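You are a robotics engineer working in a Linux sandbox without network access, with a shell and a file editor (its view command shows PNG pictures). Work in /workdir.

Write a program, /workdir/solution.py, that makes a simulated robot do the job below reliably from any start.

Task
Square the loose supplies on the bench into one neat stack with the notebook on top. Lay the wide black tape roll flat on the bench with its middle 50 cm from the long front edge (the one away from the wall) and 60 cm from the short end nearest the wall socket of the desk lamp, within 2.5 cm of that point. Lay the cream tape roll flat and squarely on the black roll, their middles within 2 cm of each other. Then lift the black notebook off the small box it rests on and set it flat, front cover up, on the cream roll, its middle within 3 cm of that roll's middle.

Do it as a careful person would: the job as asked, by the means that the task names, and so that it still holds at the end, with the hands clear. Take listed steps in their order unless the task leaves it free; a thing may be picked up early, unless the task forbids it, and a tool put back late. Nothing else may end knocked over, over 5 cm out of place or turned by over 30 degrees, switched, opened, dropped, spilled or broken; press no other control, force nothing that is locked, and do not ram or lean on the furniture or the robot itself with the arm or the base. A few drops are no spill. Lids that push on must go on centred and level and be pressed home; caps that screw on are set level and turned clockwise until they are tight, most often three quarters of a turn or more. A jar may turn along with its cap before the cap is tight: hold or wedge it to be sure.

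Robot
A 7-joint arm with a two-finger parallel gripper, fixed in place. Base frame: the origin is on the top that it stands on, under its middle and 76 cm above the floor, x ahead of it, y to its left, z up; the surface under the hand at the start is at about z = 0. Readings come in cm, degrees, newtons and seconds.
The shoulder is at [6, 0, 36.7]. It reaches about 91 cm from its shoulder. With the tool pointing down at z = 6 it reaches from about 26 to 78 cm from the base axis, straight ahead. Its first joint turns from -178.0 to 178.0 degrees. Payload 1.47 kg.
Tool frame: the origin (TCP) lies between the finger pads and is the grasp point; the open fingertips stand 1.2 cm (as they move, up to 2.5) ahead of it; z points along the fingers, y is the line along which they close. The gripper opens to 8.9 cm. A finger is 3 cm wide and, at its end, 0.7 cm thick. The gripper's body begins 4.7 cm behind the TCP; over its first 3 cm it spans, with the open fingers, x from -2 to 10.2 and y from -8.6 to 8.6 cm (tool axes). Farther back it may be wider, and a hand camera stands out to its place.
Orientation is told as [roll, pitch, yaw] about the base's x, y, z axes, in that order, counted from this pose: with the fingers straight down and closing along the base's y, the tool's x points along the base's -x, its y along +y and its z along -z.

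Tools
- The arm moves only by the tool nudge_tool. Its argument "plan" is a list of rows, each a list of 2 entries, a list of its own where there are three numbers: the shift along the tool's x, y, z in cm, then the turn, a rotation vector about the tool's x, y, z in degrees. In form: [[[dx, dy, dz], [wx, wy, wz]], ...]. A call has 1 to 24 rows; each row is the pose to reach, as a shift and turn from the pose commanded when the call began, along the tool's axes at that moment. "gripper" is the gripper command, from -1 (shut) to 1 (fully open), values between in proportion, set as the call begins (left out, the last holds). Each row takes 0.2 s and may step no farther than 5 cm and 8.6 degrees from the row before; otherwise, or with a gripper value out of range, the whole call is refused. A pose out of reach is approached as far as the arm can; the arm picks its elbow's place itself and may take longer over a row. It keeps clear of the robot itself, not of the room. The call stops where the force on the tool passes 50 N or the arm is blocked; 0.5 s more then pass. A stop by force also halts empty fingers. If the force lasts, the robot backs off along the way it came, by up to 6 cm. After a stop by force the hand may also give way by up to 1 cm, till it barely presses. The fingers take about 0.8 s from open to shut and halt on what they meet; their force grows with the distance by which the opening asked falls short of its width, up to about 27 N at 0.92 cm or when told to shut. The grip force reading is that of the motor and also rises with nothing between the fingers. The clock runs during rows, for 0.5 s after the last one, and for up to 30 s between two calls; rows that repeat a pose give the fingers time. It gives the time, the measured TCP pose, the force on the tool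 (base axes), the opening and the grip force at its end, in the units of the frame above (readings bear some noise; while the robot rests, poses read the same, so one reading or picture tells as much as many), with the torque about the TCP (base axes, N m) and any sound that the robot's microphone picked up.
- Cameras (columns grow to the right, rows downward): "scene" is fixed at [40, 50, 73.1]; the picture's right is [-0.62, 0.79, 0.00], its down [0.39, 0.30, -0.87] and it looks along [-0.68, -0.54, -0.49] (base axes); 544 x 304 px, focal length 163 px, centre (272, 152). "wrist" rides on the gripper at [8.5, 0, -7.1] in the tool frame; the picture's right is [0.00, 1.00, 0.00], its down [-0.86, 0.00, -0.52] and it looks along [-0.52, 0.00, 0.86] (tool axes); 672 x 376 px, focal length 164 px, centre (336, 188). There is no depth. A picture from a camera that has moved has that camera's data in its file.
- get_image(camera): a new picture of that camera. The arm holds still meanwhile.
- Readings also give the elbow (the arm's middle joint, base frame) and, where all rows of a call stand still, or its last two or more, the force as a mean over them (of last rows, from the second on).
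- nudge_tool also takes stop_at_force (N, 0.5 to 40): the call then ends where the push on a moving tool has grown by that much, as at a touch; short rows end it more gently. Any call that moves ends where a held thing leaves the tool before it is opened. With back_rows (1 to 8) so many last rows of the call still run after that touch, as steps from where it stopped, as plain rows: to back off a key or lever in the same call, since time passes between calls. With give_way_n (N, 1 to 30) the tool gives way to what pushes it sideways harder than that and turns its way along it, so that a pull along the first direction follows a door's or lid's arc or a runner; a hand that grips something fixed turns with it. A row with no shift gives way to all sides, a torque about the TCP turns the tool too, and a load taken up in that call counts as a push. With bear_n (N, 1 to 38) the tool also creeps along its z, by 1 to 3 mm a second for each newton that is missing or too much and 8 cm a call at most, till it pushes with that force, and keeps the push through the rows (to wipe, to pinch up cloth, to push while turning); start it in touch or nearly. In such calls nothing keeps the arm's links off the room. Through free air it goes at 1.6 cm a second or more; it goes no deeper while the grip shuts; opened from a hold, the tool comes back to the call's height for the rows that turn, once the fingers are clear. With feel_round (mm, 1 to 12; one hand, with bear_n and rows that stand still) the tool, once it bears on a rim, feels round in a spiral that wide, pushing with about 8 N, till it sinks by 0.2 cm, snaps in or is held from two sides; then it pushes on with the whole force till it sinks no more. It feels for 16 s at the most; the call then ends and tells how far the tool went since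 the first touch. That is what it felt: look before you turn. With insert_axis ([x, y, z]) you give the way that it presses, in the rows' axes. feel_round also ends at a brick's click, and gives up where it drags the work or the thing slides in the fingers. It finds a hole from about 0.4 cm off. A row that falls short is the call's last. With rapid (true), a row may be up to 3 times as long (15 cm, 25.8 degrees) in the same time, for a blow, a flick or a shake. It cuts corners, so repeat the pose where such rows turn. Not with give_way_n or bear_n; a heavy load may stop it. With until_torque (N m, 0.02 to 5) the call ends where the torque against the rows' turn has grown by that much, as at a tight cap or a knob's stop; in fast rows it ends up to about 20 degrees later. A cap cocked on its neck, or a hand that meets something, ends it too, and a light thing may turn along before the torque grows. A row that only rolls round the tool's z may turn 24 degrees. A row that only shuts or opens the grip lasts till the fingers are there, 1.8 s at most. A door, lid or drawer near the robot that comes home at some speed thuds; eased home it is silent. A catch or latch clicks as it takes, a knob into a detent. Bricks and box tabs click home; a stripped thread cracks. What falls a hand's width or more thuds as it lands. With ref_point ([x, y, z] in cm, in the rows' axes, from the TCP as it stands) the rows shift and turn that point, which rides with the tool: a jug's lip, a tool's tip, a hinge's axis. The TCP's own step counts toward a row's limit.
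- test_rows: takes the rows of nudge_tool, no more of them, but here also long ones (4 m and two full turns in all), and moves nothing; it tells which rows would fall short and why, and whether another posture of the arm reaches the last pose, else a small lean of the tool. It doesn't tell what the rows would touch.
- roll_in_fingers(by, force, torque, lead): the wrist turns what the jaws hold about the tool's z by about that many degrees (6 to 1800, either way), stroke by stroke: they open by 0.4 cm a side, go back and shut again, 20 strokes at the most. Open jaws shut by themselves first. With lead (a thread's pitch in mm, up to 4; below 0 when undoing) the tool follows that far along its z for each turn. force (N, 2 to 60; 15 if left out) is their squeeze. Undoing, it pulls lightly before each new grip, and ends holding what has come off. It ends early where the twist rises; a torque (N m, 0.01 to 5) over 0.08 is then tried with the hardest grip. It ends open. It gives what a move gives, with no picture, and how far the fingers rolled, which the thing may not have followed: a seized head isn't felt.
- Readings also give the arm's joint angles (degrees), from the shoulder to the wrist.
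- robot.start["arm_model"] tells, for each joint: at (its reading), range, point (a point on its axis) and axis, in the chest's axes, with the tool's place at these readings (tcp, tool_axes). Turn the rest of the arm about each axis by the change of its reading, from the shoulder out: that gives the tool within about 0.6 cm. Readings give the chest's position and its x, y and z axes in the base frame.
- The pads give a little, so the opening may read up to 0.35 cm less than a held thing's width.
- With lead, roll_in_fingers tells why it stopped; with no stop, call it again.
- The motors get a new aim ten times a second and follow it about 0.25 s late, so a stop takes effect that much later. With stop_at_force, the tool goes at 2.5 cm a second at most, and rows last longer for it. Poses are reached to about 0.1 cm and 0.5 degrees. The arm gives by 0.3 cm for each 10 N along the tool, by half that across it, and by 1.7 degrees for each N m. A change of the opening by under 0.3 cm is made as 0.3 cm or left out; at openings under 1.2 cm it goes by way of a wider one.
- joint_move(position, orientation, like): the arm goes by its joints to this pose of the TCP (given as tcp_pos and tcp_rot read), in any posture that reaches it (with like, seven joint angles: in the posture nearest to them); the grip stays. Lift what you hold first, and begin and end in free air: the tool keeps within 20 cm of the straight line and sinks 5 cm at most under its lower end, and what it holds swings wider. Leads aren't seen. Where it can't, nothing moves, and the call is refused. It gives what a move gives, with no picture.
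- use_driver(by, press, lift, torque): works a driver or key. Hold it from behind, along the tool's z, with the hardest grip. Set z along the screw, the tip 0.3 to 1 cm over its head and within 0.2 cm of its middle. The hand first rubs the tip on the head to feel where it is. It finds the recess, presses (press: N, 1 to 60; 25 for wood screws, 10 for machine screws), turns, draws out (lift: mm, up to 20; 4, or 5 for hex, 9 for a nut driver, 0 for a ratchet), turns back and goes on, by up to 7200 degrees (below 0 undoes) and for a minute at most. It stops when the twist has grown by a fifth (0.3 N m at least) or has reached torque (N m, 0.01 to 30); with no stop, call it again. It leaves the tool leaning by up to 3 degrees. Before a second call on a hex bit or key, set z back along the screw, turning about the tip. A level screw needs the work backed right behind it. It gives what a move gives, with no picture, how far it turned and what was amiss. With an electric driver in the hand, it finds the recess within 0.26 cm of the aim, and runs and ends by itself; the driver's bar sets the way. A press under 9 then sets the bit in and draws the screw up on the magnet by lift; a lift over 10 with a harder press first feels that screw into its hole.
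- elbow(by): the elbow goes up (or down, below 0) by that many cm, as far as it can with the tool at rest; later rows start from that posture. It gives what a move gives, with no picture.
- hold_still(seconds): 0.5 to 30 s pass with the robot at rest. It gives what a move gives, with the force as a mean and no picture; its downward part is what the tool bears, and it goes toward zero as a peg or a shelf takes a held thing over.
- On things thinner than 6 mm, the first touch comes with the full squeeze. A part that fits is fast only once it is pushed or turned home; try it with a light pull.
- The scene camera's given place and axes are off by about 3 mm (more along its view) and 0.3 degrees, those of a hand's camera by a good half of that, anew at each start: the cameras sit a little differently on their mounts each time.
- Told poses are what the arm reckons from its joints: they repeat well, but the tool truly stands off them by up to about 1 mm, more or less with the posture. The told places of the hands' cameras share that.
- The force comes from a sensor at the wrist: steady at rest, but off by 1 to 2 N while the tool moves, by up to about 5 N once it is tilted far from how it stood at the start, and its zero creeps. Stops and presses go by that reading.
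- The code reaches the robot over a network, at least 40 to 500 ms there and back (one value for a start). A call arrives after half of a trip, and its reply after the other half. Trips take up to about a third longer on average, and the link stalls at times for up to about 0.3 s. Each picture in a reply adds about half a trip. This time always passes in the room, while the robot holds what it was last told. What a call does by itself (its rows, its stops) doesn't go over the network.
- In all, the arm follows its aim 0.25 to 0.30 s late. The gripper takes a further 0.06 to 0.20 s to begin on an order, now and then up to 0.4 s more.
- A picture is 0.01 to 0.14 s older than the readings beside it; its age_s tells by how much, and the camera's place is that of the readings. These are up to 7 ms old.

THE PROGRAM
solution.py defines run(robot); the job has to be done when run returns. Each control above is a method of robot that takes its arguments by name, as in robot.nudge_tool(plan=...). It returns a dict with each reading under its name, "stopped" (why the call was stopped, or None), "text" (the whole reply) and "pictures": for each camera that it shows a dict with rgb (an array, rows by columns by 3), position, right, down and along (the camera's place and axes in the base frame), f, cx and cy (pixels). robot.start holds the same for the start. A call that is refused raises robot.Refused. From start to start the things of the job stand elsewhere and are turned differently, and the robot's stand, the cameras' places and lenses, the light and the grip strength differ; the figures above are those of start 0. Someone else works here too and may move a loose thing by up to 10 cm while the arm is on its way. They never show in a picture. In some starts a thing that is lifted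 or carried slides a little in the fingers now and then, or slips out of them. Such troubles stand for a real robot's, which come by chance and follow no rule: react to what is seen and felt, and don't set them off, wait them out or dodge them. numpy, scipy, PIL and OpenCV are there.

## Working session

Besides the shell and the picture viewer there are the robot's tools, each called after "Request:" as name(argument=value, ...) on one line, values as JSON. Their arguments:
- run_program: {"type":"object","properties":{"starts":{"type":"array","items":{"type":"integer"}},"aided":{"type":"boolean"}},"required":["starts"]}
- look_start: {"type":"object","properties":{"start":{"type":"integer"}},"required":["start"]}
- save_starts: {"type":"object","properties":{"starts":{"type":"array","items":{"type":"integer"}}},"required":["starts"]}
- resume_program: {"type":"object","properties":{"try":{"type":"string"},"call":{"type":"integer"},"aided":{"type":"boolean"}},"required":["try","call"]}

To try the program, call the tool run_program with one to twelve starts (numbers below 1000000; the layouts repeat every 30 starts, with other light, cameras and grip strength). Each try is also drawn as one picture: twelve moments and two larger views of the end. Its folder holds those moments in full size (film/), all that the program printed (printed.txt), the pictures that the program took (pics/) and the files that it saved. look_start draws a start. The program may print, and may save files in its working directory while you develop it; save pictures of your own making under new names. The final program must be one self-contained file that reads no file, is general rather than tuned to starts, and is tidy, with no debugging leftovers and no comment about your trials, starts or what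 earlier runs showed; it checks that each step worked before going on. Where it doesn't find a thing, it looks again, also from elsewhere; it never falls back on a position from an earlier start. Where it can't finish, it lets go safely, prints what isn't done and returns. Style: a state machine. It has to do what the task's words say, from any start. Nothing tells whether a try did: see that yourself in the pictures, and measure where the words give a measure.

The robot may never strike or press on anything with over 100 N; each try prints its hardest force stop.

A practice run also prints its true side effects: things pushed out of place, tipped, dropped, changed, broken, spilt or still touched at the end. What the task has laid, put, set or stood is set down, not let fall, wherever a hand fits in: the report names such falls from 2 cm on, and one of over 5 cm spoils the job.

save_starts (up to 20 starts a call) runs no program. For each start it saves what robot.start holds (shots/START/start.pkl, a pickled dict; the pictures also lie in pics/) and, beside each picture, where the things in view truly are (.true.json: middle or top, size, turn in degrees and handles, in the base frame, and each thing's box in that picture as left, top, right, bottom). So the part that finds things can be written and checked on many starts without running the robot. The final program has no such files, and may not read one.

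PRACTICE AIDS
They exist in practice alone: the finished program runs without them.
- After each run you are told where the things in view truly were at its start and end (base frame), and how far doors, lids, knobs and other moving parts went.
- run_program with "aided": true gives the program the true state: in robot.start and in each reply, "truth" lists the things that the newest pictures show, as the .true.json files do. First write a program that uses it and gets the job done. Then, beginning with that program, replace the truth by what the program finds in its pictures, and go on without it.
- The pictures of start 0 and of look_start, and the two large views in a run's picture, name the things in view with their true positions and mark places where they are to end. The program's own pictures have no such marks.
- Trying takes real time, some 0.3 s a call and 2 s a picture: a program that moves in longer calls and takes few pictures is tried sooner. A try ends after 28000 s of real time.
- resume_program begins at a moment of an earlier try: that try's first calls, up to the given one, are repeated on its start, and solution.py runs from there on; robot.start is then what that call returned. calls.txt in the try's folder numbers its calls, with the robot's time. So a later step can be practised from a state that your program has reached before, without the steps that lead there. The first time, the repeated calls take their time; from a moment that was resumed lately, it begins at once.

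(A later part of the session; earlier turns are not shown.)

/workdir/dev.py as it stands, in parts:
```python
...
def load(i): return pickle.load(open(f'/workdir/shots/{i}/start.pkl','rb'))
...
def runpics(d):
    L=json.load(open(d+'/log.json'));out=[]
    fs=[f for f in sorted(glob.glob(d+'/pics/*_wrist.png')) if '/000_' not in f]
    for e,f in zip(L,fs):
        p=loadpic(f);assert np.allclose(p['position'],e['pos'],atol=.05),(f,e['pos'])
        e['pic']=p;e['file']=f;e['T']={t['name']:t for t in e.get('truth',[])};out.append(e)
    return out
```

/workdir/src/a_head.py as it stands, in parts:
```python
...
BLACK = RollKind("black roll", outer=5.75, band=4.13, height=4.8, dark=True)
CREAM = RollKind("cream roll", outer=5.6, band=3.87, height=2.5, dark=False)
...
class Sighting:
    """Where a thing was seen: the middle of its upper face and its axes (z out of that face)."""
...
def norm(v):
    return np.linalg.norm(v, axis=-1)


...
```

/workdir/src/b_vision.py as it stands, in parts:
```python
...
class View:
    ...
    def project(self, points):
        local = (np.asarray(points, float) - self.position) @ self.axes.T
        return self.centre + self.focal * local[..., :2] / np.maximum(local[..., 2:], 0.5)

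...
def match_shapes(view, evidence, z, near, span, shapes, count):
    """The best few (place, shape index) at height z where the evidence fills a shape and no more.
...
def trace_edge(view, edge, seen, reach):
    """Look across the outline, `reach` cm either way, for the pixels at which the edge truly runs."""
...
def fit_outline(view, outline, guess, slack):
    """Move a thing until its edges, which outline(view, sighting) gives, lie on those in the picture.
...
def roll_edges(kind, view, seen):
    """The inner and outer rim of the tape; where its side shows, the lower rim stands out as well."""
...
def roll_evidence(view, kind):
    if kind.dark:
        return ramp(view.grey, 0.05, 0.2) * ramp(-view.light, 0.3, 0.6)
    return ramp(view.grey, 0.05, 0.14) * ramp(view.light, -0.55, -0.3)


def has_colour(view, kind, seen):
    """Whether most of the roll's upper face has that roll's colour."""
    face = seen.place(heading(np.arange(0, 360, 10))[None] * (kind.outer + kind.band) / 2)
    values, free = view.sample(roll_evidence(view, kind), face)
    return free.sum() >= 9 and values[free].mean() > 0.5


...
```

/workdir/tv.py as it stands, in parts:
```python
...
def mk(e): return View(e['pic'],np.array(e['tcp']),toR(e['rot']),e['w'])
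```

```bash
cd /workdir && cat src/e_job.py src/z_dev.py src/x_drop.py
```

```text
# ------------------------------------------------------------------ the job

class State(Enum):
    SURVEY = auto()
    CHECK_ROLLS = auto()
    GRASP_ROLL = auto()
    CARRY_ROLL = auto()
    LAY_ROLL = auto()
    CHECK_BOOK = auto()
    PINCH_BOOK = auto()
    DRAW_BOOK = auto()
    CARRY_BOOK = auto()
    LAY_BOOK = auto()
    LET_GO = auto()
    DONE = auto()


class Job:
    """The state machine. Each state is the method of its name, and returns the next state."""

    def __init__(self, robot):
        self.robot = robot
        self.hand = Hand(robot)
        self.surroundings = Surroundings()
        self.goal = None        # the measured point of the bench
        self.rolls = {}         # the latest sighting of each kind of roll
        self.book = None        # the latest sighting of the notebook
        self.box = None         # the outline of the box's lid, once the notebook has been shifted on it
        self.errand = self.grasp = self.pinch = None
        self.refuge = None      # a pose at which the thing in the fingers can be set down safely
        self.steps_done = 0     # how many of the task's three steps were last seen to hold

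    def run(self):
        state, trouble = State.SURVEY, "too many tries were needed"
        for _ in range(MOST_STEPS):
            try:
                state = getattr(self, state.name.lower())()
            except (Setback, self.robot.Refused) as setback:
                trouble = str(setback)
                print(f"{state.name}: {trouble}")
                state = State.LET_GO
            if state is State.DONE:
                print("The stack is made.")
                return
        self.give_up(trouble)

    def give_up(self, trouble):
        try:
            self.let_go()
        except (Setback, self.robot.Refused) as setback:
            print(f"The hand could not get clear: {setback}")
        steps = ["the black roll at its point", "the cream roll on the black roll", "the notebook on the cream roll"]
        print(f"Not done: {'; '.join(steps[self.steps_done:])}. Last trouble: {trouble}.")

    # -------------------------------------------------------------- looking

    def look_from(self, position, axes):
        self.hand.travel(position, axes)
        if self.hand.opening < FULL_OPENING - 0.5:
            self.hand.grip(FULL_OPENING)
        return self.hand.look()

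    def search(self, name, find, last):
        """Look from above where a thing was last seen, then above wherever an overview shows it."""
        for overview in [None] + OVERVIEWS:
            if overview is not None:
                last = find(self.look_from(*overview), WORK_MIDDLE, WORK_SPAN)
            seen = last and find(self.look_from(*vantage(last.top)), last.xy, 25)
            if seen and norm(seen.xy - last.xy) > 12:
                seen = find(self.look_from(*vantage(seen.top)), seen.xy, 12)
            if seen:
                return seen
        raise Setback(f"the {name} is nowhere to be seen")

    def locate_roll(self, kind):
        rests = [0.0] if kind is BLACK else [0.0, BLACK.height]
        self.rolls[kind] = self.search(kind.name, lambda view, near, span: find_roll(view, kind, near, span, rests),
                                       self.rolls.get(kind))
        return self.rolls[kind]

    def survey(self):
        """Measure the goal from the bench's corner, in two pictures that agree."""
        self.hand.take_working_posture()
        goals = []
        for overview in OVERVIEWS:
            view = self.look_from(*overview)
            bench = find_bench(view)
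            self.book = self.book or find_book(view, WORK_MIDDLE, WORK_SPAN, [BOX_HEIGHT])
            for kind in (BLACK, CREAM):
                seen = find_roll(view, kind, WORK_MIDDLE, WORK_SPAN, [0.0])
                if seen:
                    self.rolls[kind] = seen
                    view.hide(roll_solid(kind, seen, margin=1.0))
            self.surroundings.add(view)
            if bench is None:
                continue
            goal = bench.point(FROM_FRONT, FROM_END)
            for earlier in goals:
                if norm(goal - earlier) < 1.5:
                    self.goal = (goal + earlier) / 2
                    return State.CHECK_ROLLS
            goals.append(goal)
        raise Setback("the bench's corner was not found")

    # -------------------------------------------------------------- the rolls

    def check_rolls(self):
        """See how the rolls lie, and choose what to do next."""
        cream = self.locate_roll(CREAM)
        stacked = cream.top[2] > BLACK.height
        black = self.rolls.get(BLACK, cream) if stacked else self.locate_roll(BLACK)
        self.steps_done = int(norm(black.xy - self.goal) < BLACK_TOLERANCE)
        if self.steps_done and stacked and norm(cream.xy - black.xy) < CREAM_TOLERANCE:
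            self.steps_done = 2
            return State.CHECK_BOOK
        if self.steps_done and not stacked:
            self.errand = Errand(CREAM, at(black.xy, STACK_HEIGHT))
        elif stacked or norm(cream.xy - self.goal) < BLACK.outer + CREAM.outer + 1:
            self.errand = Errand(CREAM, parking_place(self.surroundings, self.goal, cream, black))
        else:
            self.errand = Errand(BLACK, at(self.goal, BLACK.height))
        return State.GRASP_ROLL

    def other_rolls(self):
        return [(kind, seen) for kind, seen in self.rolls.items() if kind is not self.errand.kind]

    def grasp_roll(self):
        """Hover over the roll's wall, see that it is still there, go down and shut the fingers."""
        hand, kind = self.hand, self.errand.kind
        seen = self.rolls[kind]
        beside = [(other, roll) for other, roll in self.other_rolls() if norm(roll.xy - seen.xy) > other.outer]
        self.grasp = grasp = choose_grasp(self.errand, seen, self.surroundings, beside)
        above = (max(seen.top[2], BLACK.height) - seen.top[2] + 4.5 - grasp.offset[2]) * UP
        hand.travel(seen.top + grasp.offset + above, grasp.axes)
        hand.grip(ROLL_OPENING)
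        again = find_roll(hand.look(), kind, seen.xy, 14, [seen.top[2] - kind.height])
        if again is None:
            raise Setback(f"the {kind.name} is no longer where it was")
        self.rolls[kind] = again
        if norm(again.xy - seen.xy) > 1.2:
            return State.GRASP_ROLL
        hand.move(again.top + grasp.offset + above)
        if hand.feel_toward(again.top + grasp.offset, force=5):
            raise Setback(f"the fingers met something on their way down to the {kind.name}")
        self.shut_on(kind.name, kind.outer - kind.hole + 0.2)
        return State.CARRY_ROLL

    def shut_on(self, name, thickness):
        self.hand.grip(0)
        self.refuge = self.hand.position, self.hand.axes
        if abs(self.hand.opening - thickness) > 0.5:
            raise Setback(f"the fingers did not shut on the {name} as they should")

    def check_hold(self):
        """See how the roll hangs in the fingers, and allow for a small slide. Returns the picture."""
        hand, kind = self.hand, self.errand.kind
        view, due = hand.look(), hand.position - self.grasp.offset
        seen = fit_outline(view, partial(roll_edges, kind), Sighting(due), (1, 1, 1, 10, 10, 0))
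        if seen.quality < 0.6 or seen.tilt > 10 or norm(seen.top - due) > 1.4:
            raise Setback(f"the {kind.name} has slid in the fingers")
        if norm(seen.top - due) > 0.7:
            self.grasp.offset = hand.position - seen.top
        view.hide(roll_solid(kind, seen, margin=0.5))
        return view

    def carry_roll(self):
        """Carry the roll low over the bench until it hangs just above its place."""
        hand, kind, top = self.hand, self.errand.kind, self.errand.top
        start, stop = self.rolls[kind], top[:2]
        onto_black = top[2] >= STACK_HEIGHT
        if onto_black:
            stop = stop + (start.xy - stop) * min(1.0, 14 / norm(start.xy - stop))
        floor = start.top[2] - kind.height
        for other, roll in self.other_rolls():
            if distance_to_way(roll.xy, start.xy, stop) < kind.outer + other.outer + 1.5:
                floor = max(floor, roll.top[2])
        hand.rise(floor + CARRY_GAP + kind.height + self.grasp.offset[2])
        self.check_hold()
        self.rolls[kind] = Sighting(at(stop, kind.height))
        hand.move(at(stop + self.grasp.offset[:2], hand.position[2]))
        self.refuge = self.rolls[kind].top + self.grasp.offset, hand.axes
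        self.check_hold()
        if onto_black:
            hand.rise(top[2] + CARRY_GAP + self.grasp.offset[2])
            black = find_roll(self.check_hold(), BLACK, top[:2], 14, [0.0])
            if black and norm(black.xy - top[:2]) > 1.5:
                raise Setback("the black roll has been moved")
        hand.move(at(top[:2] + self.grasp.offset[:2], hand.position[2]))
        return State.LAY_ROLL

    def lay_roll(self):
        self.set_down(self.errand.top[2] + self.grasp.offset[2])
        self.rolls[self.errand.kind] = Sighting(self.errand.top)
        self.release()
        return State.CHECK_ROLLS

    # -------------------------------------------------------------- the notebook

    def book_is_on_stack(self):
        return self.book.top[2] > BLACK.height and norm(self.book.xy - self.rolls[CREAM].xy) < CREAM.outer

    def check_book(self):
        """See where the notebook lies, and whether the job is done."""
        self.book = self.search("notebook", lambda view, near, span: find_book(view, near, span, [BOX_HEIGHT, 0.0]), self.book)
        if self.book.top[2] < BLACK.height:
            raise Setback("the notebook lies on the bench")
        if self.book_is_on_stack() and norm(self.book.xy - self.rolls[CREAM].xy) < BOOK_TOLERANCE:
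            self.steps_done = 3
            return State.DONE
        return State.PINCH_BOOK

    def pinch_book(self):
        """Bring the level hand up to the notebook's end, see that it is still there and pinch it."""
        hand, book = self.hand, self.book
        if self.book_is_on_stack():
            support = self.rolls[CREAM].place(BLACK.outer * heading(np.arange(0, 360, 5)))
            rest, best_angle = STACK_HEIGHT, STACK_APPROACH
        else:
            support = box_outline(book) if self.box is None else self.box
            rest, best_angle = BOX_HEIGHT, BOX_APPROACH
        self.pinch = pinch = choose_pinch(book, support, best_angle)
        middle, out = at(book.xy, rest + BOOK_THICKNESS / 2), heading(pinch.angle)
        hand.travel(middle + 17 * out + 14 * UP, level(pinch.angle))
        again = find_book(hand.look(), book.xy, 14, [rest])
        if again is None or norm(again.xy - book.xy) > 1.5:
            raise Setback("the notebook is no longer where it was")
        hand.grip(BOOK_OPENING)
        hand.move(middle + 17 * out + 3 * UP)
        if hand.feel_toward(middle + 17 * out, force=5):
            raise Setback("the hand met something on its way down to the notebook")
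        aim = middle + (pinch.tips + fingertip(BOOK_THICKNESS)) * out
        if hand.feel_toward(aim, force=2.5) and norm(hand.position - aim) > 0.8:
            raise Setback("the fingers met something on their way to the notebook")
        self.shut_on("notebook", BOOK_THICKNESS)
        self.grasp = Grasp(hand.axes, hand.position - at(book.xy, rest + BOOK_THICKNESS))
        if pinch.lack > 1.2 and not self.book_is_on_stack():
            self.box = support
            return State.DRAW_BOOK
        return State.CARRY_BOOK

    def draw_book(self):
        """Shift the notebook out over the box's rim, so that the fingers can take a deeper hold."""
        hand = self.hand
        rest, shift = hand.position[2], (self.pinch.lack + 0.2) * heading(self.pinch.angle)
        hand.move(hand.position + 0.8 * UP)
        hand.move(hand.position + shift)
        self.book = Sighting(self.book.top + shift, self.book.axes)
        self.set_down(rest)
        self.release()
        return State.CHECK_BOOK

    def carry_book(self):
        hand = self.hand
        height = STACK_HEIGHT + BOOK_THICKNESS / 2 + 2.5
        swing = turn((STACK_APPROACH - self.pinch.angle) * UP)
        hand.rise(height)
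        hand.move(at(self.rolls[CREAM].xy + (swing @ self.grasp.offset)[:2], height), level(STACK_APPROACH))
        self.book = Sighting(at(self.rolls[CREAM].xy, STACK_HEIGHT + BOOK_THICKNESS), swing @ self.book.axes)
        return State.LAY_BOOK

    def lay_book(self):
        self.set_down(STACK_HEIGHT + BOOK_THICKNESS / 2)
        self.release()
        return State.CHECK_BOOK

    # -------------------------------------------------------------- setting down and letting go

    def set_down(self, z):
        """Lower what is held until its support takes it, which is due with the TCP at height z."""
        if not self.hand.feel_toward(at(self.hand.position, z - 1.0), force=3):
            raise Setback("nothing was felt under the thing that was to be set down")

    def release(self):
        """Open the fingers a little, draw them back and rise."""
        hand = self.hand
        sideways = is_level(hand.axes)
        if hand.shut:
            hand.grip(BOOK_OPENING if sideways else max(ROLL_OPENING, hand.opening + 1))
        if hand.position[2] < TRAVEL_HEIGHT:
            hand.move(hand.position + (-8 * hand.axes[:, 2] if sideways else 6 * UP))
            hand.rise(TRAVEL_HEIGHT)

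    def let_go(self):
        """Set down whatever is held, get clear and take stock again."""
        hand = self.hand
        hand.pause()
        if hand.holding:
            position, axes = self.refuge
            if norm(hand.position[:2] - position[:2]) > 1:
                hand.rise(position[2] + CARRY_GAP)
                hand.move(at(position, hand.position[2]), axes)
            hand.feel_toward(position - 0.5 * UP, force=3)
        self.release()
        if self.goal is None:
            return State.SURVEY
        return State.CHECK_BOOK if self.steps_done >= 2 else State.CHECK_ROLLS


def run(robot):
    Job(robot).run()


# ---- dev harness
import json as _json, time as _time, traceback as _tb, builtins as _bi
_LOG=[];_TXT=open('trace.txt','w')
def _say(*a): _bi.print(*a,file=_TXT,flush=True)
def _r(v,n=1): return np.round(v,n).tolist()
_SHORT={'duct tape':'B','masking tape':'C','notebook':'N','lid':'L'}
class _Proxy:
    def __init__(s,r): s.r=r;s.start=r.start;s.Refused=r.Refused;s.last=r.start;s.state='';s.n=0;s.hook=None
    def __getattr__(s,name):
        def call(**k):
            if s.hook: s.hook(s,name,k)
            r=getattr(s.r,name)(**k);s.n+=1
            if name=='get_image':
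                _LOG.append(dict(tag=s.state,truth=r.get('truth',[]),pos=r['pictures']['wrist']['position'].tolist(),tcp=s.last['tcp_pos'],rot=s.last['tcp_rot'],w=s.last['gripper_width']));_json.dump(_LOG,open('log.json','w'))
                _say(f'  {s.n} pic#{len(_LOG)-1}',*[f"{_SHORT[t['name']]}{t['centre']}y{t['yaw']:.0f}t{t['tilt']}" for t in r.get('truth',[]) if t['name'] in _SHORT])
            elif 'tcp_pos' in r:
                s.last=r
                _say(f'  {s.n}',name[:5],{a:b for a,b in k.items() if a in('stop_at_force','bear_n')} or '',r['clock'],_r(r['tcp_pos']),_r(r['tcp_rot'],0),'F',_r(r['ft_force']),'T',_r(r['wrist_torque'],2),'w',r['gripper_width'],'q',*np.round(r['joint angles']).astype(int),(r['stopped'] or '')[:45],str(r.get('sound') or '')[:60])
            return r
        return call
def _wrapfind(n):
    f=globals()[n]
    def g(view,*a,**k):
        s=f(view,*a,**k);_say('    ',n,getattr(a[0],'name','') if a else '',s and (_r(s.top,2),'yaw',_r(bearing(s.axes[:,0])),'tilt',_r(s.tilt),'q',_r(s.quality,2)));return s
    globals()[n]=g
for _n in ('find_roll','find_book'): _wrapfind(_n)
_HOOK=None
def run(robot):
    p=_Proxy(robot);job=Job(p);seq=[];p.hook=_HOOK;p.job=job
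    for st in State:
        if hasattr(job,st.name.lower()):
            def w(f=getattr(job,st.name.lower()),st=st):
                p.state=st.name;_say(st.name);seq.append(''.join(x[:2] for x in st.name.title().split('_')))
                try: return f()
                except Exception as e: _say('  !!',repr(e));raise
            setattr(job,st.name.lower(),w)
    try: job.run()
    except Exception: _say(_tb.format_exc());print('CRASH',_tb.format_exc()[-400:])
    print(len(seq),'steps',p.last['clock'],'s goal',job.goal is not None and _r(job.goal,2))

_lay=Job.lay_roll
def _drop(self):
    if self.errand.kind is BLACK: return _lay(self)
    hand=self.hand;rng=np.random.default_rng()
    u=heading(bearing(self.refuge[0]-hand.position)+rng.uniform(-40,40));d=rng.uniform(5.8,9.5);print('d',d)
    hand.move(hand.position+d*u);hand.grip(3.2);hand.pause();self.release()
    t=self.errand.top
    for tgt in (t,t+8*u-2.5*UP,t+[5,8,0]): self.look_from(*vantage(tgt))
    for o in OVERVIEWS[:2]: self.look_from(*o)
    return State.DONE
Job.lay_roll=_drop
```

```bash
cd /workdir && cat tv.py t_roll.py show.py judge.py; ls runs | tail -30; sed -n 1,80p runs/012_start62*/trace.txt | cut -c1-200
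```

```text
import sys,time;sys.path.insert(0,'/workdir')
from dev import *
exec(''.join(open(f).read() for f in sorted(glob.glob('/workdir/src/[a-e]_*.py'))))
from base import toR
def mk(e): return View(e['pic'],np.array(e['tcp']),toR(e['rot']),e['w'])
from tv import *
from multiprocessing import Pool
from collections import defaultdict
def one(d):
    out=[]
    for j,e in enumerate(runpics(d)[:32]):
        v=mk(e)
        if toR(e['rot'])[2,2]>-.5: continue
        for k,n in ((BLACK,'duct tape'),(CREAM,'masking tape')):
            T=e['T'].get(n)
            if not T or T['tilt']>8: continue
            c=np.array(T['centre'])+[0,0,k.height/2]
            if any(o!=n and norm(np.array(t['centre'])[:2]-c[:2])<9 and t['centre'][2]>c[2]-1 for o,t in e['T'].items() if o in('masking tape','notebook')): continue
            dist=norm(c[:2]-v.position[:2]);h=v.position[2]-c[2]
            if dist>h*1.6+4: continue
            held=e['w']<2.6 and norm(c[:2]-np.array(e['tcp'][:2]))<6.5
            cat='held' if held else 'far' if h>30 else 'above' if dist<6 else 'hover' if dist<12 else 'aside'
            ring=lambda p:np.maximum(norm(p)-k.outer,k.band-norm(p))
            best=None;false=0
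            for place,_ in match_shapes(v,roll_evidence(v,k),c[2],WORK_MIDDLE,WORK_SPAN,[ring],3):
                s=fit_outline(v,partial(roll_edges,k),Sighting(place),(2,2,0,0,0,0))
                if not has_colour(v,k,s): continue
                if norm(s.xy-c[:2])<1.5: best=s if best is None or s.quality>best.quality else best
                else: false=max(false,s.quality)
            s6=fit_outline(v,partial(roll_edges,k),Sighting(c+[.3,-.3,.3]),(1,1,1,10,10,0))
            out.append((k.name,cat,d,j,best and best.quality,best and norm(best.xy-c[:2]),false,norm(s6.xy-c[:2]),s6.top[2]-c[2],s6.tilt-T['tilt']))
    return out
if __name__=='__main__':
    ds=sum([sorted(glob.glob(f'runs/{a}_start*')) for a in sys.argv[1:]],[])
    R=sum(Pool(8).map(one,ds),[]);G=defaultdict(list)
    for r in R:G[r[:2]].append(r)
    for k in sorted(G):
        g=G[k];ok=[r for r in g if r[4]];q=np.array([r[4] for r in ok]);er=np.array([r[5] for r in ok])
        print(k,len(g),'miss',[(r[2][5:],r[3]) for r in g if not r[4]][:4],len(g)-len(ok),'q',np.round(np.percentile(q,[0,5,50]),2),'err',np.round(np.percentile(er,[50,95,100]),2),'false',round(max(r[6] for r in g),2),
          '6dof xy',np.round(np.percentile([r[7] for r in g],[50,100]),2),'z',np.round(np.percentile([r[8] for r in g],[0,50,100]),1),'tilt',np.round(np.percentile([r[9] for r in g],[50,100]),1))
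    print([(r[0],r[1],r[2][5:],r[3],round(r[6],2)) for r in R if r[6]>.55])
    print([(r[0],r[1],r[2][5:],r[3],round(r[4],2)) for r in R if r[4] and r[4]<.7 and r[1]!='held'])
# show.py run idx...  : picture, grey, light
from tv import *
L=runpics(sys.argv[1]);rows=[]
for i in map(int,sys.argv[2:]):
    e=L[i];v=mk(e)
    g=np.clip(128+v.grey*400,0,255).astype('uint8');l=np.clip(170+v.light*120,0,255).astype('uint8')
    g=np.dstack([g,g,np.where(v.free>0,g,0)]);l=np.dstack([l]*3)
    rows.append(np.hstack([e['pic']['rgb'],g]))
Image.fromarray(np.vstack(rows)).save('pics/o1.png')
import json,sys,glob,numpy as np,re
n=np.linalg.norm
for a in sys.argv[1:]:
  for d in sorted(glob.glob(f'runs/{a}_start*'),key=lambda d:int(d.split('start')[1])):
    L=json.load(open(d+'/log.json'));T={};first={};ev=[];prev={}
    for j,e in enumerate(L):
        for t in e['truth']:
            nm=t['name'];T[nm]=t;first.setdefault(nm,t)
            if nm in('duct tape','masking tape','notebook','lid'):
                if nm in prev and e['tag'] in('SURVEY','CHECK_ROLLS','GRASP_ROLL') and prev[nm][1] in('SURVEY','CHECK_ROLLS','GRASP_ROLL') and n(np.subtract(t['centre'],prev[nm][0]))>1: ev.append(f"{nm[:4]}moved{n(np.subtract(t['centre'],prev[nm][0])):.0f}#{j}")
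                if t['tilt']>4: ev.append(f"{nm[:4]}tilt{t['tilt']}#{j}")
                prev[nm]=(t['centre'],e['tag'])
    if not T: continue
    x0=5*round(first['notebook']['centre'][0]/5);c=lambda k:np.array(T[k]['centre'])
    B,C,N=c('duct tape'),c('masking tape'),c('notebook')
    eb,ec,en=n(B[:2]-[x0+30,-35]),n((C-B)[:2]),n((N-C)[:2])
    ok=eb<2.5 and ec<2 and en<3 and abs(N[2]-8)<.3 and abs(C[2]-6.1)<.2
    lid=n(c('lid')[:2]-[x0,-30]) if 'lid' in T else -1
    print(d[5:],'OK ' if ok else 'BAD',f'{eb:.1f} {ec:.1f} {en:.1f} lid{lid:.1f}',*ev[:8],open(d+'/trace.txt').read().count('!!'))
009_start40
009_start41
009_start43
009_start44
010_start45
010_start46
010_start47
010_start48
010_start49
010_start50
010_start51
010_start52
010_start53
010_start55
010_start56
010_start57
011_start1
011_start12
011_start45
011_start47
011_start53
011_start57
012_start60
012_start61
012_start62
012_start63
012_start64
012_start65
012_start66
012_start67
SURVEY
  1 nudge  0.8 [45.8, -27.3, 28.0] [0.0, 0.0, 0.0] F [0.1, 0.1, 0.5] T [0.0, 0.03, -0.01] w 8.87 q -52 6 18 119 -2 56 147  
  2 nudge  2.3 [38.0, -20.0, 33.9] [-0.0, 0.0, 0.0] F [0.2, 0.5, -0.1] T [-0.07, 0.04, -0.01] w 8.87 q -50 -19 17 133 6 65 143  
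  3 joint  8.2 [38.0, -20.0, 34.0] [0.0, 0.0, -90.0] F [0.3, 0.2, 0.0] T [-0.02, 0.05, 0.0] w 8.87 q -29 -18 -2 133 -1 65 -121  
  4 nudge  10.0 [50.0, -30.0, 45.0] [-0.0, 28.0, -90.0] F [0.4, 0.1, 0.2] T [0.0, 0.04, 0.01] w 8.87 q -39 31 -9 55 25 114 -132  
  5 pic#0 B[55.3, -12.3, 2.4]y169t0 C[60.0, -40.0, 1.3]y-90t0 N[10.0, -30.0, 7.4]y-90t0
     find_book  ([10.14, -30.22, 8.52], 'yaw', 0.1, 'tilt', 0.0, 'q', 0.98)
     find_roll black roll ([55.5, -12.38, 4.8], 'yaw', 0.0, 'tilt', 0.0, 'q', 0.94)
     find_roll cream roll ([60.22, -40.27, 2.5], 'yaw', 0.0, 'tilt', 0.0, 'q', 0.99)
  6 nudge  12.6 [58.0, -9.9, 38.1] [-0.0, 28.0, -90.0] F [0.3, 0.1, 0.0] T [0.01, 0.03, 0.01] w 8.87 q -21 18 -2 88 26 87 -117  
  7 nudge  13.4 [58.0, -10.0, 38.1] [0.0, 28.0, -90.0] F [0.0, 0.1, 0.1] T [0.01, -0.01, -0.01] w 8.87 q -21 17 -2 88 27 86 -117  
  8 pic#1 B[55.3, -12.3, 2.4]y169t0 C[60.0, -40.0, 1.3]y-90t0 N[10.0, -30.0, 7.4]y-90t0
     find_roll black roll ([55.41, -12.44, 4.8], 'yaw', 0.0, 'tilt', 0.0, 'q', 0.99)
     find_roll cream roll ([60.14, -40.35, 2.5], 'yaw', 0.0, 'tilt', 0.0, 'q', 0.99)
CHECK_ROLLS
  9 nudge  17.4 [55.0, -36.5, 19.4] [0.0, 15.0, 143.0] F [0.7, -0.4, 0.0] T [0.03, 0.08, -0.01] w 8.87 q -12 30 -26 108 23 31 -16  
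  10 pic#2 B[55.3, -12.3, 2.4]y169t0 C[60.0, -40.0, 1.3]y-90t0 N[10.0, -30.0, 7.4]y-90t0
     find_roll cream roll ([60.07, -40.27, 2.5], 'yaw', 0.0, 'tilt', 0.0, 'q', 0.9)
  11 nudge  19.7 [49.2, -10.9, 21.8] [-0.0, 15.0, 166.0] F [0.4, -0.1, -0.2] T [0.02, 0.04, -0.01] w 8.87 q 9 -3 -24 145 -2 23 2  
  12 pic#3 B[55.3, -12.3, 2.4]y169t0 C[60.0, -40.0, 1.3]y-90t0 N[10.0, -30.0, 7.4]y-90t0
     find_roll black roll ([55.48, -12.48, 4.8], 'yaw', 0.0, 'tilt', 0.0, 'q', 1.0)
GRASP_ROLL
  13 nudge  22.4 [51.4, -10.0, 18.0] [0.0, 0.0, -120.0] F [0.3, 0.2, 0.3] T [-0.02, 0.04, 0.01] w 8.87 q 6 12 -18 129 6 39 -77  
  14 nudge  23.6 [51.3, -10.2, 9.3] [-0.0, -0.0, -120.0] F [0.1, -0.1, 0.1] T [0.01, 0.0, 0.0] w 8.87 q 2 25 -14 129 13 27 -82  
  15 nudge  25.0 [51.2, -10.2, 9.3] [-0.0, -0.0, -120.0] F [0.2, 0.7, 0.1] T [-0.1, 0.04, 0.0] w 5.0 q 2 25 -14 129 13 27 -82  
  16 pic#4 B[55.3, -12.3, 2.4]y169t0 C[60.0, -40.0, 1.3]y-90t0 N[10.0, -30.0, 7.4]y-90t0
     find_roll black roll ([55.64, -12.25, 4.8], 'yaw', 0.0, 'tilt', 0.0, 'q', 0.89)
  17 nudge  25.9 [51.5, -9.8, 9.3] [-0.0, -0.0, -120.0] F [0.4, 0.1, -0.2] T [-0.01, 0.06, 0.0] w 5.0 q 3 25 -14 129 13 27 -81  
  18 nudge {'stop_at_force': 5} 28.7 [51.6, -9.9, 3.6] [-0.0, -0.0, -120.0] F [0.5, 0.3, 0.1] T [-0.03, 0.09, 0.0] w 5.0 q -1 34 -10 127 16 20 -84  
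  19 nudge  30.3 [51.6, -9.9, 3.6] [-0.0, -0.0, -120.0] F [-0.4, -0.2, 2.1] T [0.01, 0.2, -0.02] w 2.18 q -1 34 -10 127 16 20 -84  
CARRY_ROLL
  20 nudge  31.2 [51.5, -9.8, 5.4] [-0.0, 0.0, -120.0] F [0.5, 0.5, -2.0] T [-0.01, 0.17, 0.0] w 2.18 q 0 31 -11 128 15 23 -83  
  21 pic#5 B[55.6, -12.1, 4.2]y173t0 C[60.0, -40.0, 1.3]y-90t0 N[10.0, -30.0, 7.4]y-90t0
  22 nudge  34.7 [36.4, -32.4, 5.4] [0.0, 0.0, -120.0] F [1.3, -0.5, -2.2] T [0.1, 0.21, 0.01] w 2.18 q -33 29 -11 132 17 20 -119  
  23 pic#6 B[40.5, -34.6, 2.4]y175t0 C[60.0, -40.0, 1.3]y-90t0 N[10.0, -30.0, 7.4]y-90t0 L[10.0, -30.0, 5.9]y0t0
  !! Setback('the black roll has slid in the fingers')
LET_GO
  24 hold_  35.9 [36.4, -32.4, 5.4] [0.0, 0.0, -120.0] F [0.1, -0.1, 1.0] T [0.0, 0.16, 0.0] w 2.18 q -33 29 -11 132 17 20 -119  
  25 nudge {'stop_at_force': 3} 36.9 [36.4, -32.4, 5.4] [0.0, 0.0, -120.0] F [0.9, 0.4, 0.3] T [-0.11, 0.21, 0.01] w 2.18 q -34 29 -11 132 17 20 -119 stopped in row 1: the force on the tool chang 
  26 nudge {'stop_at_force': 3} 37.5 [36.4, -32.5, 5.4] [0.0, 0.0, -120.0] F [0.6, 0.0, 0.0] T [0.06, 0.07, -0.02] w 2.18 q -33 29 -11 132 17 20 -119 stopped in row 1: the force on the tool chang 
  27 nudge  38.9 [36.4, -32.5, 5.4] [0.0, 0.0, -120.0] F [0.8, 0.1, 0.4] T [-0.01, 0.12, -0.01] w 5.03 q -34 29 -11 132 17 20 -119  
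  28 nudge  40.0 [36.5, -32.4, 11.4] [0.0, 0.0, -120.0] F [0.5, 0.2, 0.0] T [-0.03, 0.08, -0.01] w 5.03 q -30 19 -16 134 11 28 -115  
  29 nudge  41.0 [36.4, -32.4, 18.0] [0.0, 0.0, -120.0] F [0.3, 0.3, 0.1] T [-0.04, 0.06, 0.0] w 5.03 q -28 9 -19 133 5 38 -110  
CHECK_ROLLS
  30 nudge  44.2 [55.0, -36.6, 19.3] [0.0, 15.0, 143.0] F [0.3, 0.4, -0.5] T [-0.08, 0.04, -0.03] w 5.03 q -12 30 -27 108 23 32 -15  
  31 nudge  45.0 [55.0, -36.4, 19.5] [0.0, 15.0, 143.0] F [0.2, 0.1, 0.1] T [-0.01, 0.03, -0.01] w 5.03 q -12 30 -27 108 24 31 -16  
  32 nudge  46.6 [55.0, -36.4, 19.5] [0.0, 15.0, 144.0] F [0.6, 0.4, 0.3] T [-0.05, 0.11, -0.03] w 8.87 q -12 30 -26 108 24 31 -16  
  33 pic#7 B[40.6, -34.7, 2.4]y175t0 C[60.0, -40.0, 1.3]y-90t0 N[10.0, -30.0, 7.4]y-90t0
     find_roll cream roll ([60.04, -40.27, 2.5], 'yaw', 0.0, 'tilt', 0.0, 'q', 0.9)
  34 nudge  48.6 [36.0, -30.2, 21.7] [-0.0, 15.0, 135.0] F [0.7, 0.3, -0.3] T [-0.03, 0.09, -0.04] w 8.87 q -6 -8 -40 149 -12 22 9  
  35 pic#8 B[40.6, -34.7, 2.4]y175t0 C[60.0, -40.0, 1.3]y-90t0 N[10.0, -30.0, 7.4]y-90t0
     find_roll black roll ([40.64, -34.9, 4.8], 'yaw', 0.0, 'tilt', 0.0, 'q', 1.0)
GRASP_ROLL
  36 nudge  51.7 [56.7, -37.0, 18.0] [-0.0, 0.0, -135.0] F [0.4, 0.4, 0.0] T [-0.06, 0.06, -0.01] w 8.87 q -19 42 -23 85 18 57 -92  
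  37 nudge  53.1 [56.7, -37.0, 9.3] [0.0, -0.0, -135.0] F [0.2, 0.6, -0.1] T [-0.09, 0.03, -0.01] w 8.87 q -19 50 -22 86 22 48 -94  
  38 nudge  54.6 [56.7, -37.0, 9.3] [0.0, -0.0, -135.0] F [0.3, 0.0, 0.0] T [0.01, 0.05, -0.01] w 5.0 q -19 50 -22 86 22 48 -94  
  39 pic#9 B[40.6, -34.7, 2.4]y175t0 C[60.0, -40.0, 1.3]y-90t0 N[10.0, -30.0, 7.4]y-90t0
     find_roll cream roll None
  !! Setback('the cream roll is no longer where it was')
LET_GO
  40 hold_  55.8 [56.7, -37.0, 9.3] [0.0, -0.0, -135.0] F [0.0, 0.3, 0.1] T [-0.04, 0.0, -0.01] w 5.0 q -19 50 -22 86 22 48 -94  
  41 nudge  56.8 [56.6, -37.0, 15.3] [0.0, -0.0, -135.0] F [-0.3, 0.4, -0.2] T [-0.05, -0.04, -0.01] w 5.0 q -19 44 -23 86 20 54 -92  
  42 nudge  57.7 [56.8, -36.9, 18.0] [0.0, 0.0, -135.0] F [-0.1, 0.6, 0.0] T [-0.08, 0.0, -0.01] w 5.0 q -18 42 -24 85 18 57 -92  
CHECK_ROLLS
  43 nudge  60.6 [54.9, -36.5, 19.5] [0.0, 15.0, 143.0] F [0.4, 0.5, 0.2] T [-0.07, 0.06, -0.04] w 5.0 q -1 34 -39 107 35 35 -23  
  44 nudge  62.2 [54.9, -36.5, 19.5] [0.0, 15.0, 143.0] F [0.3, 0.4, 0.2] T [-0.06, 0.05, -0.03] w 8.87 q -1 34 -39 107 35 35 -23  
  45 pic#10 B[40.6, -34.7, 2.4]y175t0 C[60.0, -40.0, 1.3]y-90t0 N[10.0, -30.0, 7.4]y-90t0
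     find_roll cream roll ([60.06, -40.26, 2.5], 'yaw', 0.0, 'tilt', 0.0, 'q', 0.91)
  46 nudge  64.2 [36.2, -30.3, 21.8] [-0.0, 15.0, 135.0] F [0.4, 0.1, 0.3] T [-0.02, 0.07, -0.02] w 8.87 q 15 -12 -63 148 -23 24 16  
  47 pic#11 B[40.6, -34.7, 2.4]y175t0 C[60.0, -40.0, 1.3]y-90t0 N[10.0, -30.0, 7.4]y-90t0
     find_roll black roll ([40.64, -34.89, 4.8], 'yaw', 0.0, 'tilt', 0.0, 'q', 1.0)
GRASP_ROLL
  48 nudge  67.3 [56.7, -37.0, 17.9] [-0.0, -0.0, -135.0] F [0.8, 0.1, 0.1] T [-0.02, 0.12, 0.01] w 8.87 q -12 45 -33 84 26 59 -96  
  49 nudge  68.4 [56.7, -37.1, 9.4] [0.0, 0.0, -135.0] F [0.1, 0.2, -0.5] T [-0.03, 0.04, -0.01] w 8.87 q -14 52 -28 85 30 50 -98  
  50 nudge  70.0 [56.8, -36.9, 9.4] [0.0, 0.0, -135.0] F [0.0, 0.1, 0.1] T [-0.02, 0.01, 0.0] w 5.0 q -14 52 -28 85 30 50 -97  
  51 pic#12 B[40.6, -34.7, 2.4]y175t0 C[60.0, -40.0, 1.3]y-90t0 N[10.0, -30.0, 7.4]y-90t0
     find_roll cream roll None
  !! Setback('the cream roll is no longer where it was')
LET_GO
  52 hold_  71.2 [56.8, -36.9, 9.4] [0.0, 0.0, -135.0] F [0.2, 0.0, 0.2] T [0.0, 0.04, 0.0] w 5.0 q -14 52 -28 85 30 50 -97  
```

```bash
cd /workdir && cat dev.py | head -60; cat > dbg1.py <<'E'
from tv import *
L=runpics(sys.argv[1]);e=L[int(sys.argv[2])];v=mk(e)
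k=CREAM if sys.argv[3]=='c' else BLACK
T=e['T']['masking tape' if k is CREAM else 'duct tape'];c=np.array(T['centre'])+[0,0,k.height/2]
ring=lambda p:np.maximum(norm(p)-k.outer,k.band-norm(p))
ms=match_shapes(v,roll_evidence(v,k),c[2],c[:2],14,[ring],3);print(c,ms)
im=cv2.resize(e['pic']['rgb'],None,fx=2,fy=2,interpolation=cv2.INTER_CUBIC).copy()
for place,_ in ms:
  for sl in ((2,2,0,0,0,0),(2,2,.3,0,0,0),(2,2,.5,3,3,0)):
    s=fit_outline(v,partial(roll_edges,k),Sighting(place),sl);print(sl,s.top.round(2),round(s.tilt,1),s.quality,has_colour(v,k,s))
s=fit_outline(v,partial(roll_edges,k),Sighting(c),(2,2,0,0,0,0));print(s.top,s.quality)
for ed in roll_edges(k,v,s):
    px,nn,vis,clear=trace_edge(v,ed,s,0.4)
    for p,q,a,b in zip(v.project(s.place(ed.points)),px,vis,clear):
        cv2.circle(im,tuple(np.int32(2*p+.5)),2,(0,255,0) if b else (255,0,0) if a else (0,0,255),-1)
        if b: cv2.circle(im,tuple(np.int32(2*q+.5)),1,(255,255,0),-1)
Image.fromarray(im).save('pics/o1.png')
E
python3 dbg1.py runs/012_start62 9 c
```

```text
import pickle,json,numpy as np,cv2
from PIL import Image
def load(i): return pickle.load(open(f'/workdir/shots/{i}/start.pkl','rb'))
def loadpic(path):
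    p=json.load(open(path.replace('.png','.json')))
    p={k:(np.array(v) if isinstance(v,list) else v) for k,v in p.items()}
    p['rgb']=np.array(Image.open(path).convert('RGB'));return p
def proj(p,X):
    d=np.asarray(X,float)-p['position'];z=d@p['along']
    return np.stack([p['cx']+p['f']*(d@p['right'])/z,p['cy']+p['f']*(d@p['down'])/z],-1),z
def ortho(p,z,x0,x1,y0,y1,s=8,grid=10):
    xs=np.arange(x0,x1,1/s);ys=np.arange(y1,y0,-1/s)
    X,Y=np.meshgrid(xs,ys);uv,d=proj(p,np.stack([X,Y,np.full_like(X,z)],-1))
    uv[d<=0]=-10
    im=cv2.remap(p['rgb'],(uv[...,0]-.5).astype('f'),(uv[...,1]-.5).astype('f'),cv2.INTER_CUBIC)
    if grid:
        for x in range(int(np.ceil(x0/grid))*grid,int(x1),grid):
            c=int(round((x-x0)*s));im[::4,c]=(0,255,255);cv2.putText(im,str(x),(c+2,12),0,.4,(255,0,0))
        for y in range(int(np.ceil((y0+.01)/grid))*grid,int(y1),grid):
            r=int(round((y1-y)*s));im[r,::4]=(0,255,255);cv2.putText(im,str(y),(2,r-2),0,.4,(255,0,0))
    return im
import glob
def runpics(d):
    L=json.load(open(d+'/log.json'));out=[]
    fs=[f for f in sorted(glob.glob(d+'/pics/*_wrist.png')) if '/000_' not in f]
    for e,f in zip(L,fs):
        p=loadpic(f);assert np.allclose(p['position'],e['pos'],atol=.05),(f,e['pos'])
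        e['pic']=p;e['file']=f;e['T']={t['name']:t for t in e.get('truth',[])};out.append(e)
    return out
[ 60.   -40.     2.55] [(array([ 60.2 , -39.8 ,   2.55]), np.int64(0))]
(2, 2, 0, 0, 0, 0) [ 60.25 -40.1    2.55] 0.0 0.6506024096385542 True
(2, 2, 0.3, 0, 0, 0) [ 60.31 -39.79   3.16] 0.0 1.0 True
(2, 2, 0.5, 3, 3, 0) [ 60.29 -39.77   3.22] 1.7 0.9880952380952381 True
[ 60.24836403 -40.10037035   2.55      ] 0.6626506024096386
```

```bash
cd /workdir && time python3 t_roll.py 007 008 009 010 011 012 2>&1 | cut -c1-400; python3 - <<'E'
import pickle
s=pickle.load(open('/workdir/shots/0/start.pkl','rb'))
print([(j['range']) for j in s['arm_model']['joints']] if 'joints' in s['arm_model'] else s['arm_model'])
E
for d in runs/0{07,08,09,10,11,12}_start*; do echo -n "$(grep -o 'goal.*' $d/printed.txt) "; done
```

```text
('black roll', 'above') 88 miss [] 0 q [0.82 0.91 1.  ] err [0.18 0.31 0.36] false 0.66 6dof xy [0.17 0.38] z [-0.9 -0.4  0.2] tilt [4.3 7.1]
('black roll', 'aside') 186 miss [('008_start12', 12), ('008_start12', 13), ('008_start2', 2), ('008_start4', 9)] 25 q [0.45 0.79 0.95] err [0.21 0.5  1.05] false 0.51 6dof xy [0.21 1.79] z [-1.7 -0.2  0.7] tilt [ 1.2 28.2]
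('black roll', 'far') 97 miss [] 0 q [0.81 0.93 0.99] err [0.21 0.39 0.53] false 0.48 6dof xy [0.22 0.57] z [-1.4 -0.4  0.8] tilt [ 2.4 10.2]
('black roll', 'held') 95 miss [] 0 q [0.61 0.67 0.94] err [0.21 0.48 0.74] false 0.46 6dof xy [0.18 0.44] z [-0.7 -0.1  0.5] tilt [0.3 8. ]
('black roll', 'hover') 73 miss [] 0 q [0.71 0.78 0.97] err [0.17 0.29 0.68] false 0.53 6dof xy [0.21 0.74] z [-1.2 -0.3  0.3] tilt [0.4 6.1]
('cream roll', 'above') 115 miss [] 0 q [0.86 0.92 1.  ] err [0.2  0.42 0.49] false 0.47 6dof xy [0.23 0.54] z [-0.1  0.3  0.9] tilt [4.6 7.4]
('cream roll', 'aside') 190 miss [('007_start1', 2), ('007_start3', 2)] 2 q [0.49 0.88 0.97] err [0.27 0.63 0.86] false 0.73 6dof xy [0.33 5.36] z [-6.5  0.1  0.9] tilt [ 2.8 39.2]
('cream roll', 'far') 110 miss [('008_start12', 1), ('011_start1', 2), ('011_start1', 4), ('011_start1', 11)] 11 q [0.62 0.88 0.99] err [0.23 0.44 0.78] false 0.51 6dof xy [0.28 1.57] z [-1.7  0.3  2.9] tilt [ 2.3 46.6]
('cream roll', 'held') 124 miss [] 0 q [0.52 0.7  0.98] err [0.2  0.58 0.69] false 0.45 6dof xy [0.2  0.57] z [-0.5  0.   0.5] tilt [1.5 3.8]
('cream roll', 'hover') 85 miss [] 0 q [0.53 0.61 0.99] err [0.17 0.38 0.46] false 0.52 6dof xy [0.18 0.41] z [-0.3  0.2  0.7] tilt [1.8 3.3]
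[('cream roll', 'aside', '007_start3', 1, np.float64(0.73)), ('black roll', 'above', '008_start1', 11, np.float64(0.62)), ('black roll', 'above', '009_start1', 8, np.float64(0.6)), ('black roll', 'above', '012_start61', 8, np.float64(0.66))]
[('cream roll', 'aside', '007_start0', 2, np.float64(0.55)), ('cream roll', 'aside', '007_start7', 2, np.float64(0.6)), ('cream roll', 'aside', '008_start12', 11, np.float64(0.49)), ('black roll', 'aside', '008_start2', 9, np.float64(0.46)), ('cream roll', 'aside', '008_start2', 11, np.float64(0.6)), ('cream roll', 'aside', '008_start2', 13, np.float64(0.49)), ('cream roll', 'aside', '009_start35'
{'at': [-51.88, 8.95, -5.04, 119.39, 1.02, 51.71, 122.49], 'range': [[-175.0, 175.0], [-116.0, 118.0], [-175.0, 175.0], [-3.0, 181.0], [-175.0, 175.0], [-95.0, 178.0], [-175.0, 175.0]], 'point': [[6.0, 0.0, 0.0], [6.0, 0.0, 0.0], [8.81, -3.59, 28.95], [11.64, -7.93, 28.13], [28.79, -34.58, 12.99], [28.79, -34.58, 12.99], [32.87, -40.98, 3.29]], 'axis': [[0.0, 0.0, 1.0], [0.7867, 0.6173, 0.0], [0.096, -0.1224, 0.9878], [0.8373, 0.5466, -0.0137], [0.4219, -0.6617, -0.6197], [0.8433, 0.5375, 0.0002], [0.0001, 0.0003, -1.0]], 'slides': [False, False, False, False, False, False, False], 'tcp': [32.87, -40.98, -11.69], 'tool_axes': [[-1.0, -0.0004, -0.0001], [-0.0004, 1.0, 0.0003], [0.0001, 0.0003, -1.0]]}
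            goal [35.16, -34.85] goal [50.01, -34.44] goal [39.65, -35.11] goal [49.44, -35.18] goal [35.23, -34.89] goal [39.69, -35.23] goal [44.31, -35.51] goal [44.3, -35.19] goal [44.4, -35.14] goal [45.38, -34.97] goal [44.54, -35.13] goal [39.67, -34.84] goal [44.49, -35.07] goal [50.11, -35.15] goal [44.96, -34.59] goal [44.73, -34.89] goal [44.96, -35.25] goal [44.07, -35.19] goal [39.82, -35.06] goal [40.04, -34.82] goal [39.34, -34.9] goal [45.36, -34.85] goal [49.33, -34.78] goal [44.89, -35.09] goal [45.24, -35.0] goal [40.22, -35.05] goal [44.62, -35.05] goal [44.88, -35.14] goal [35.16, -34.89] goal [49.99, -34.49] goal [44.88, -35.18] goal [39.85, -35.07] goal [45.13, -34.97] goal [44.87, -35.17] goal [40.37, -34.52] goal [35.02, -34.88] goal [40.47, -34.77] goal [44.21, -35.03] goal [48.85, -35.03] goal [44.93, -34.9] goal [44.97, -35.22] goal [45.24, -35.41] 
real	0m56.274s
user	1m43.952s
sys	0m6.687s
```

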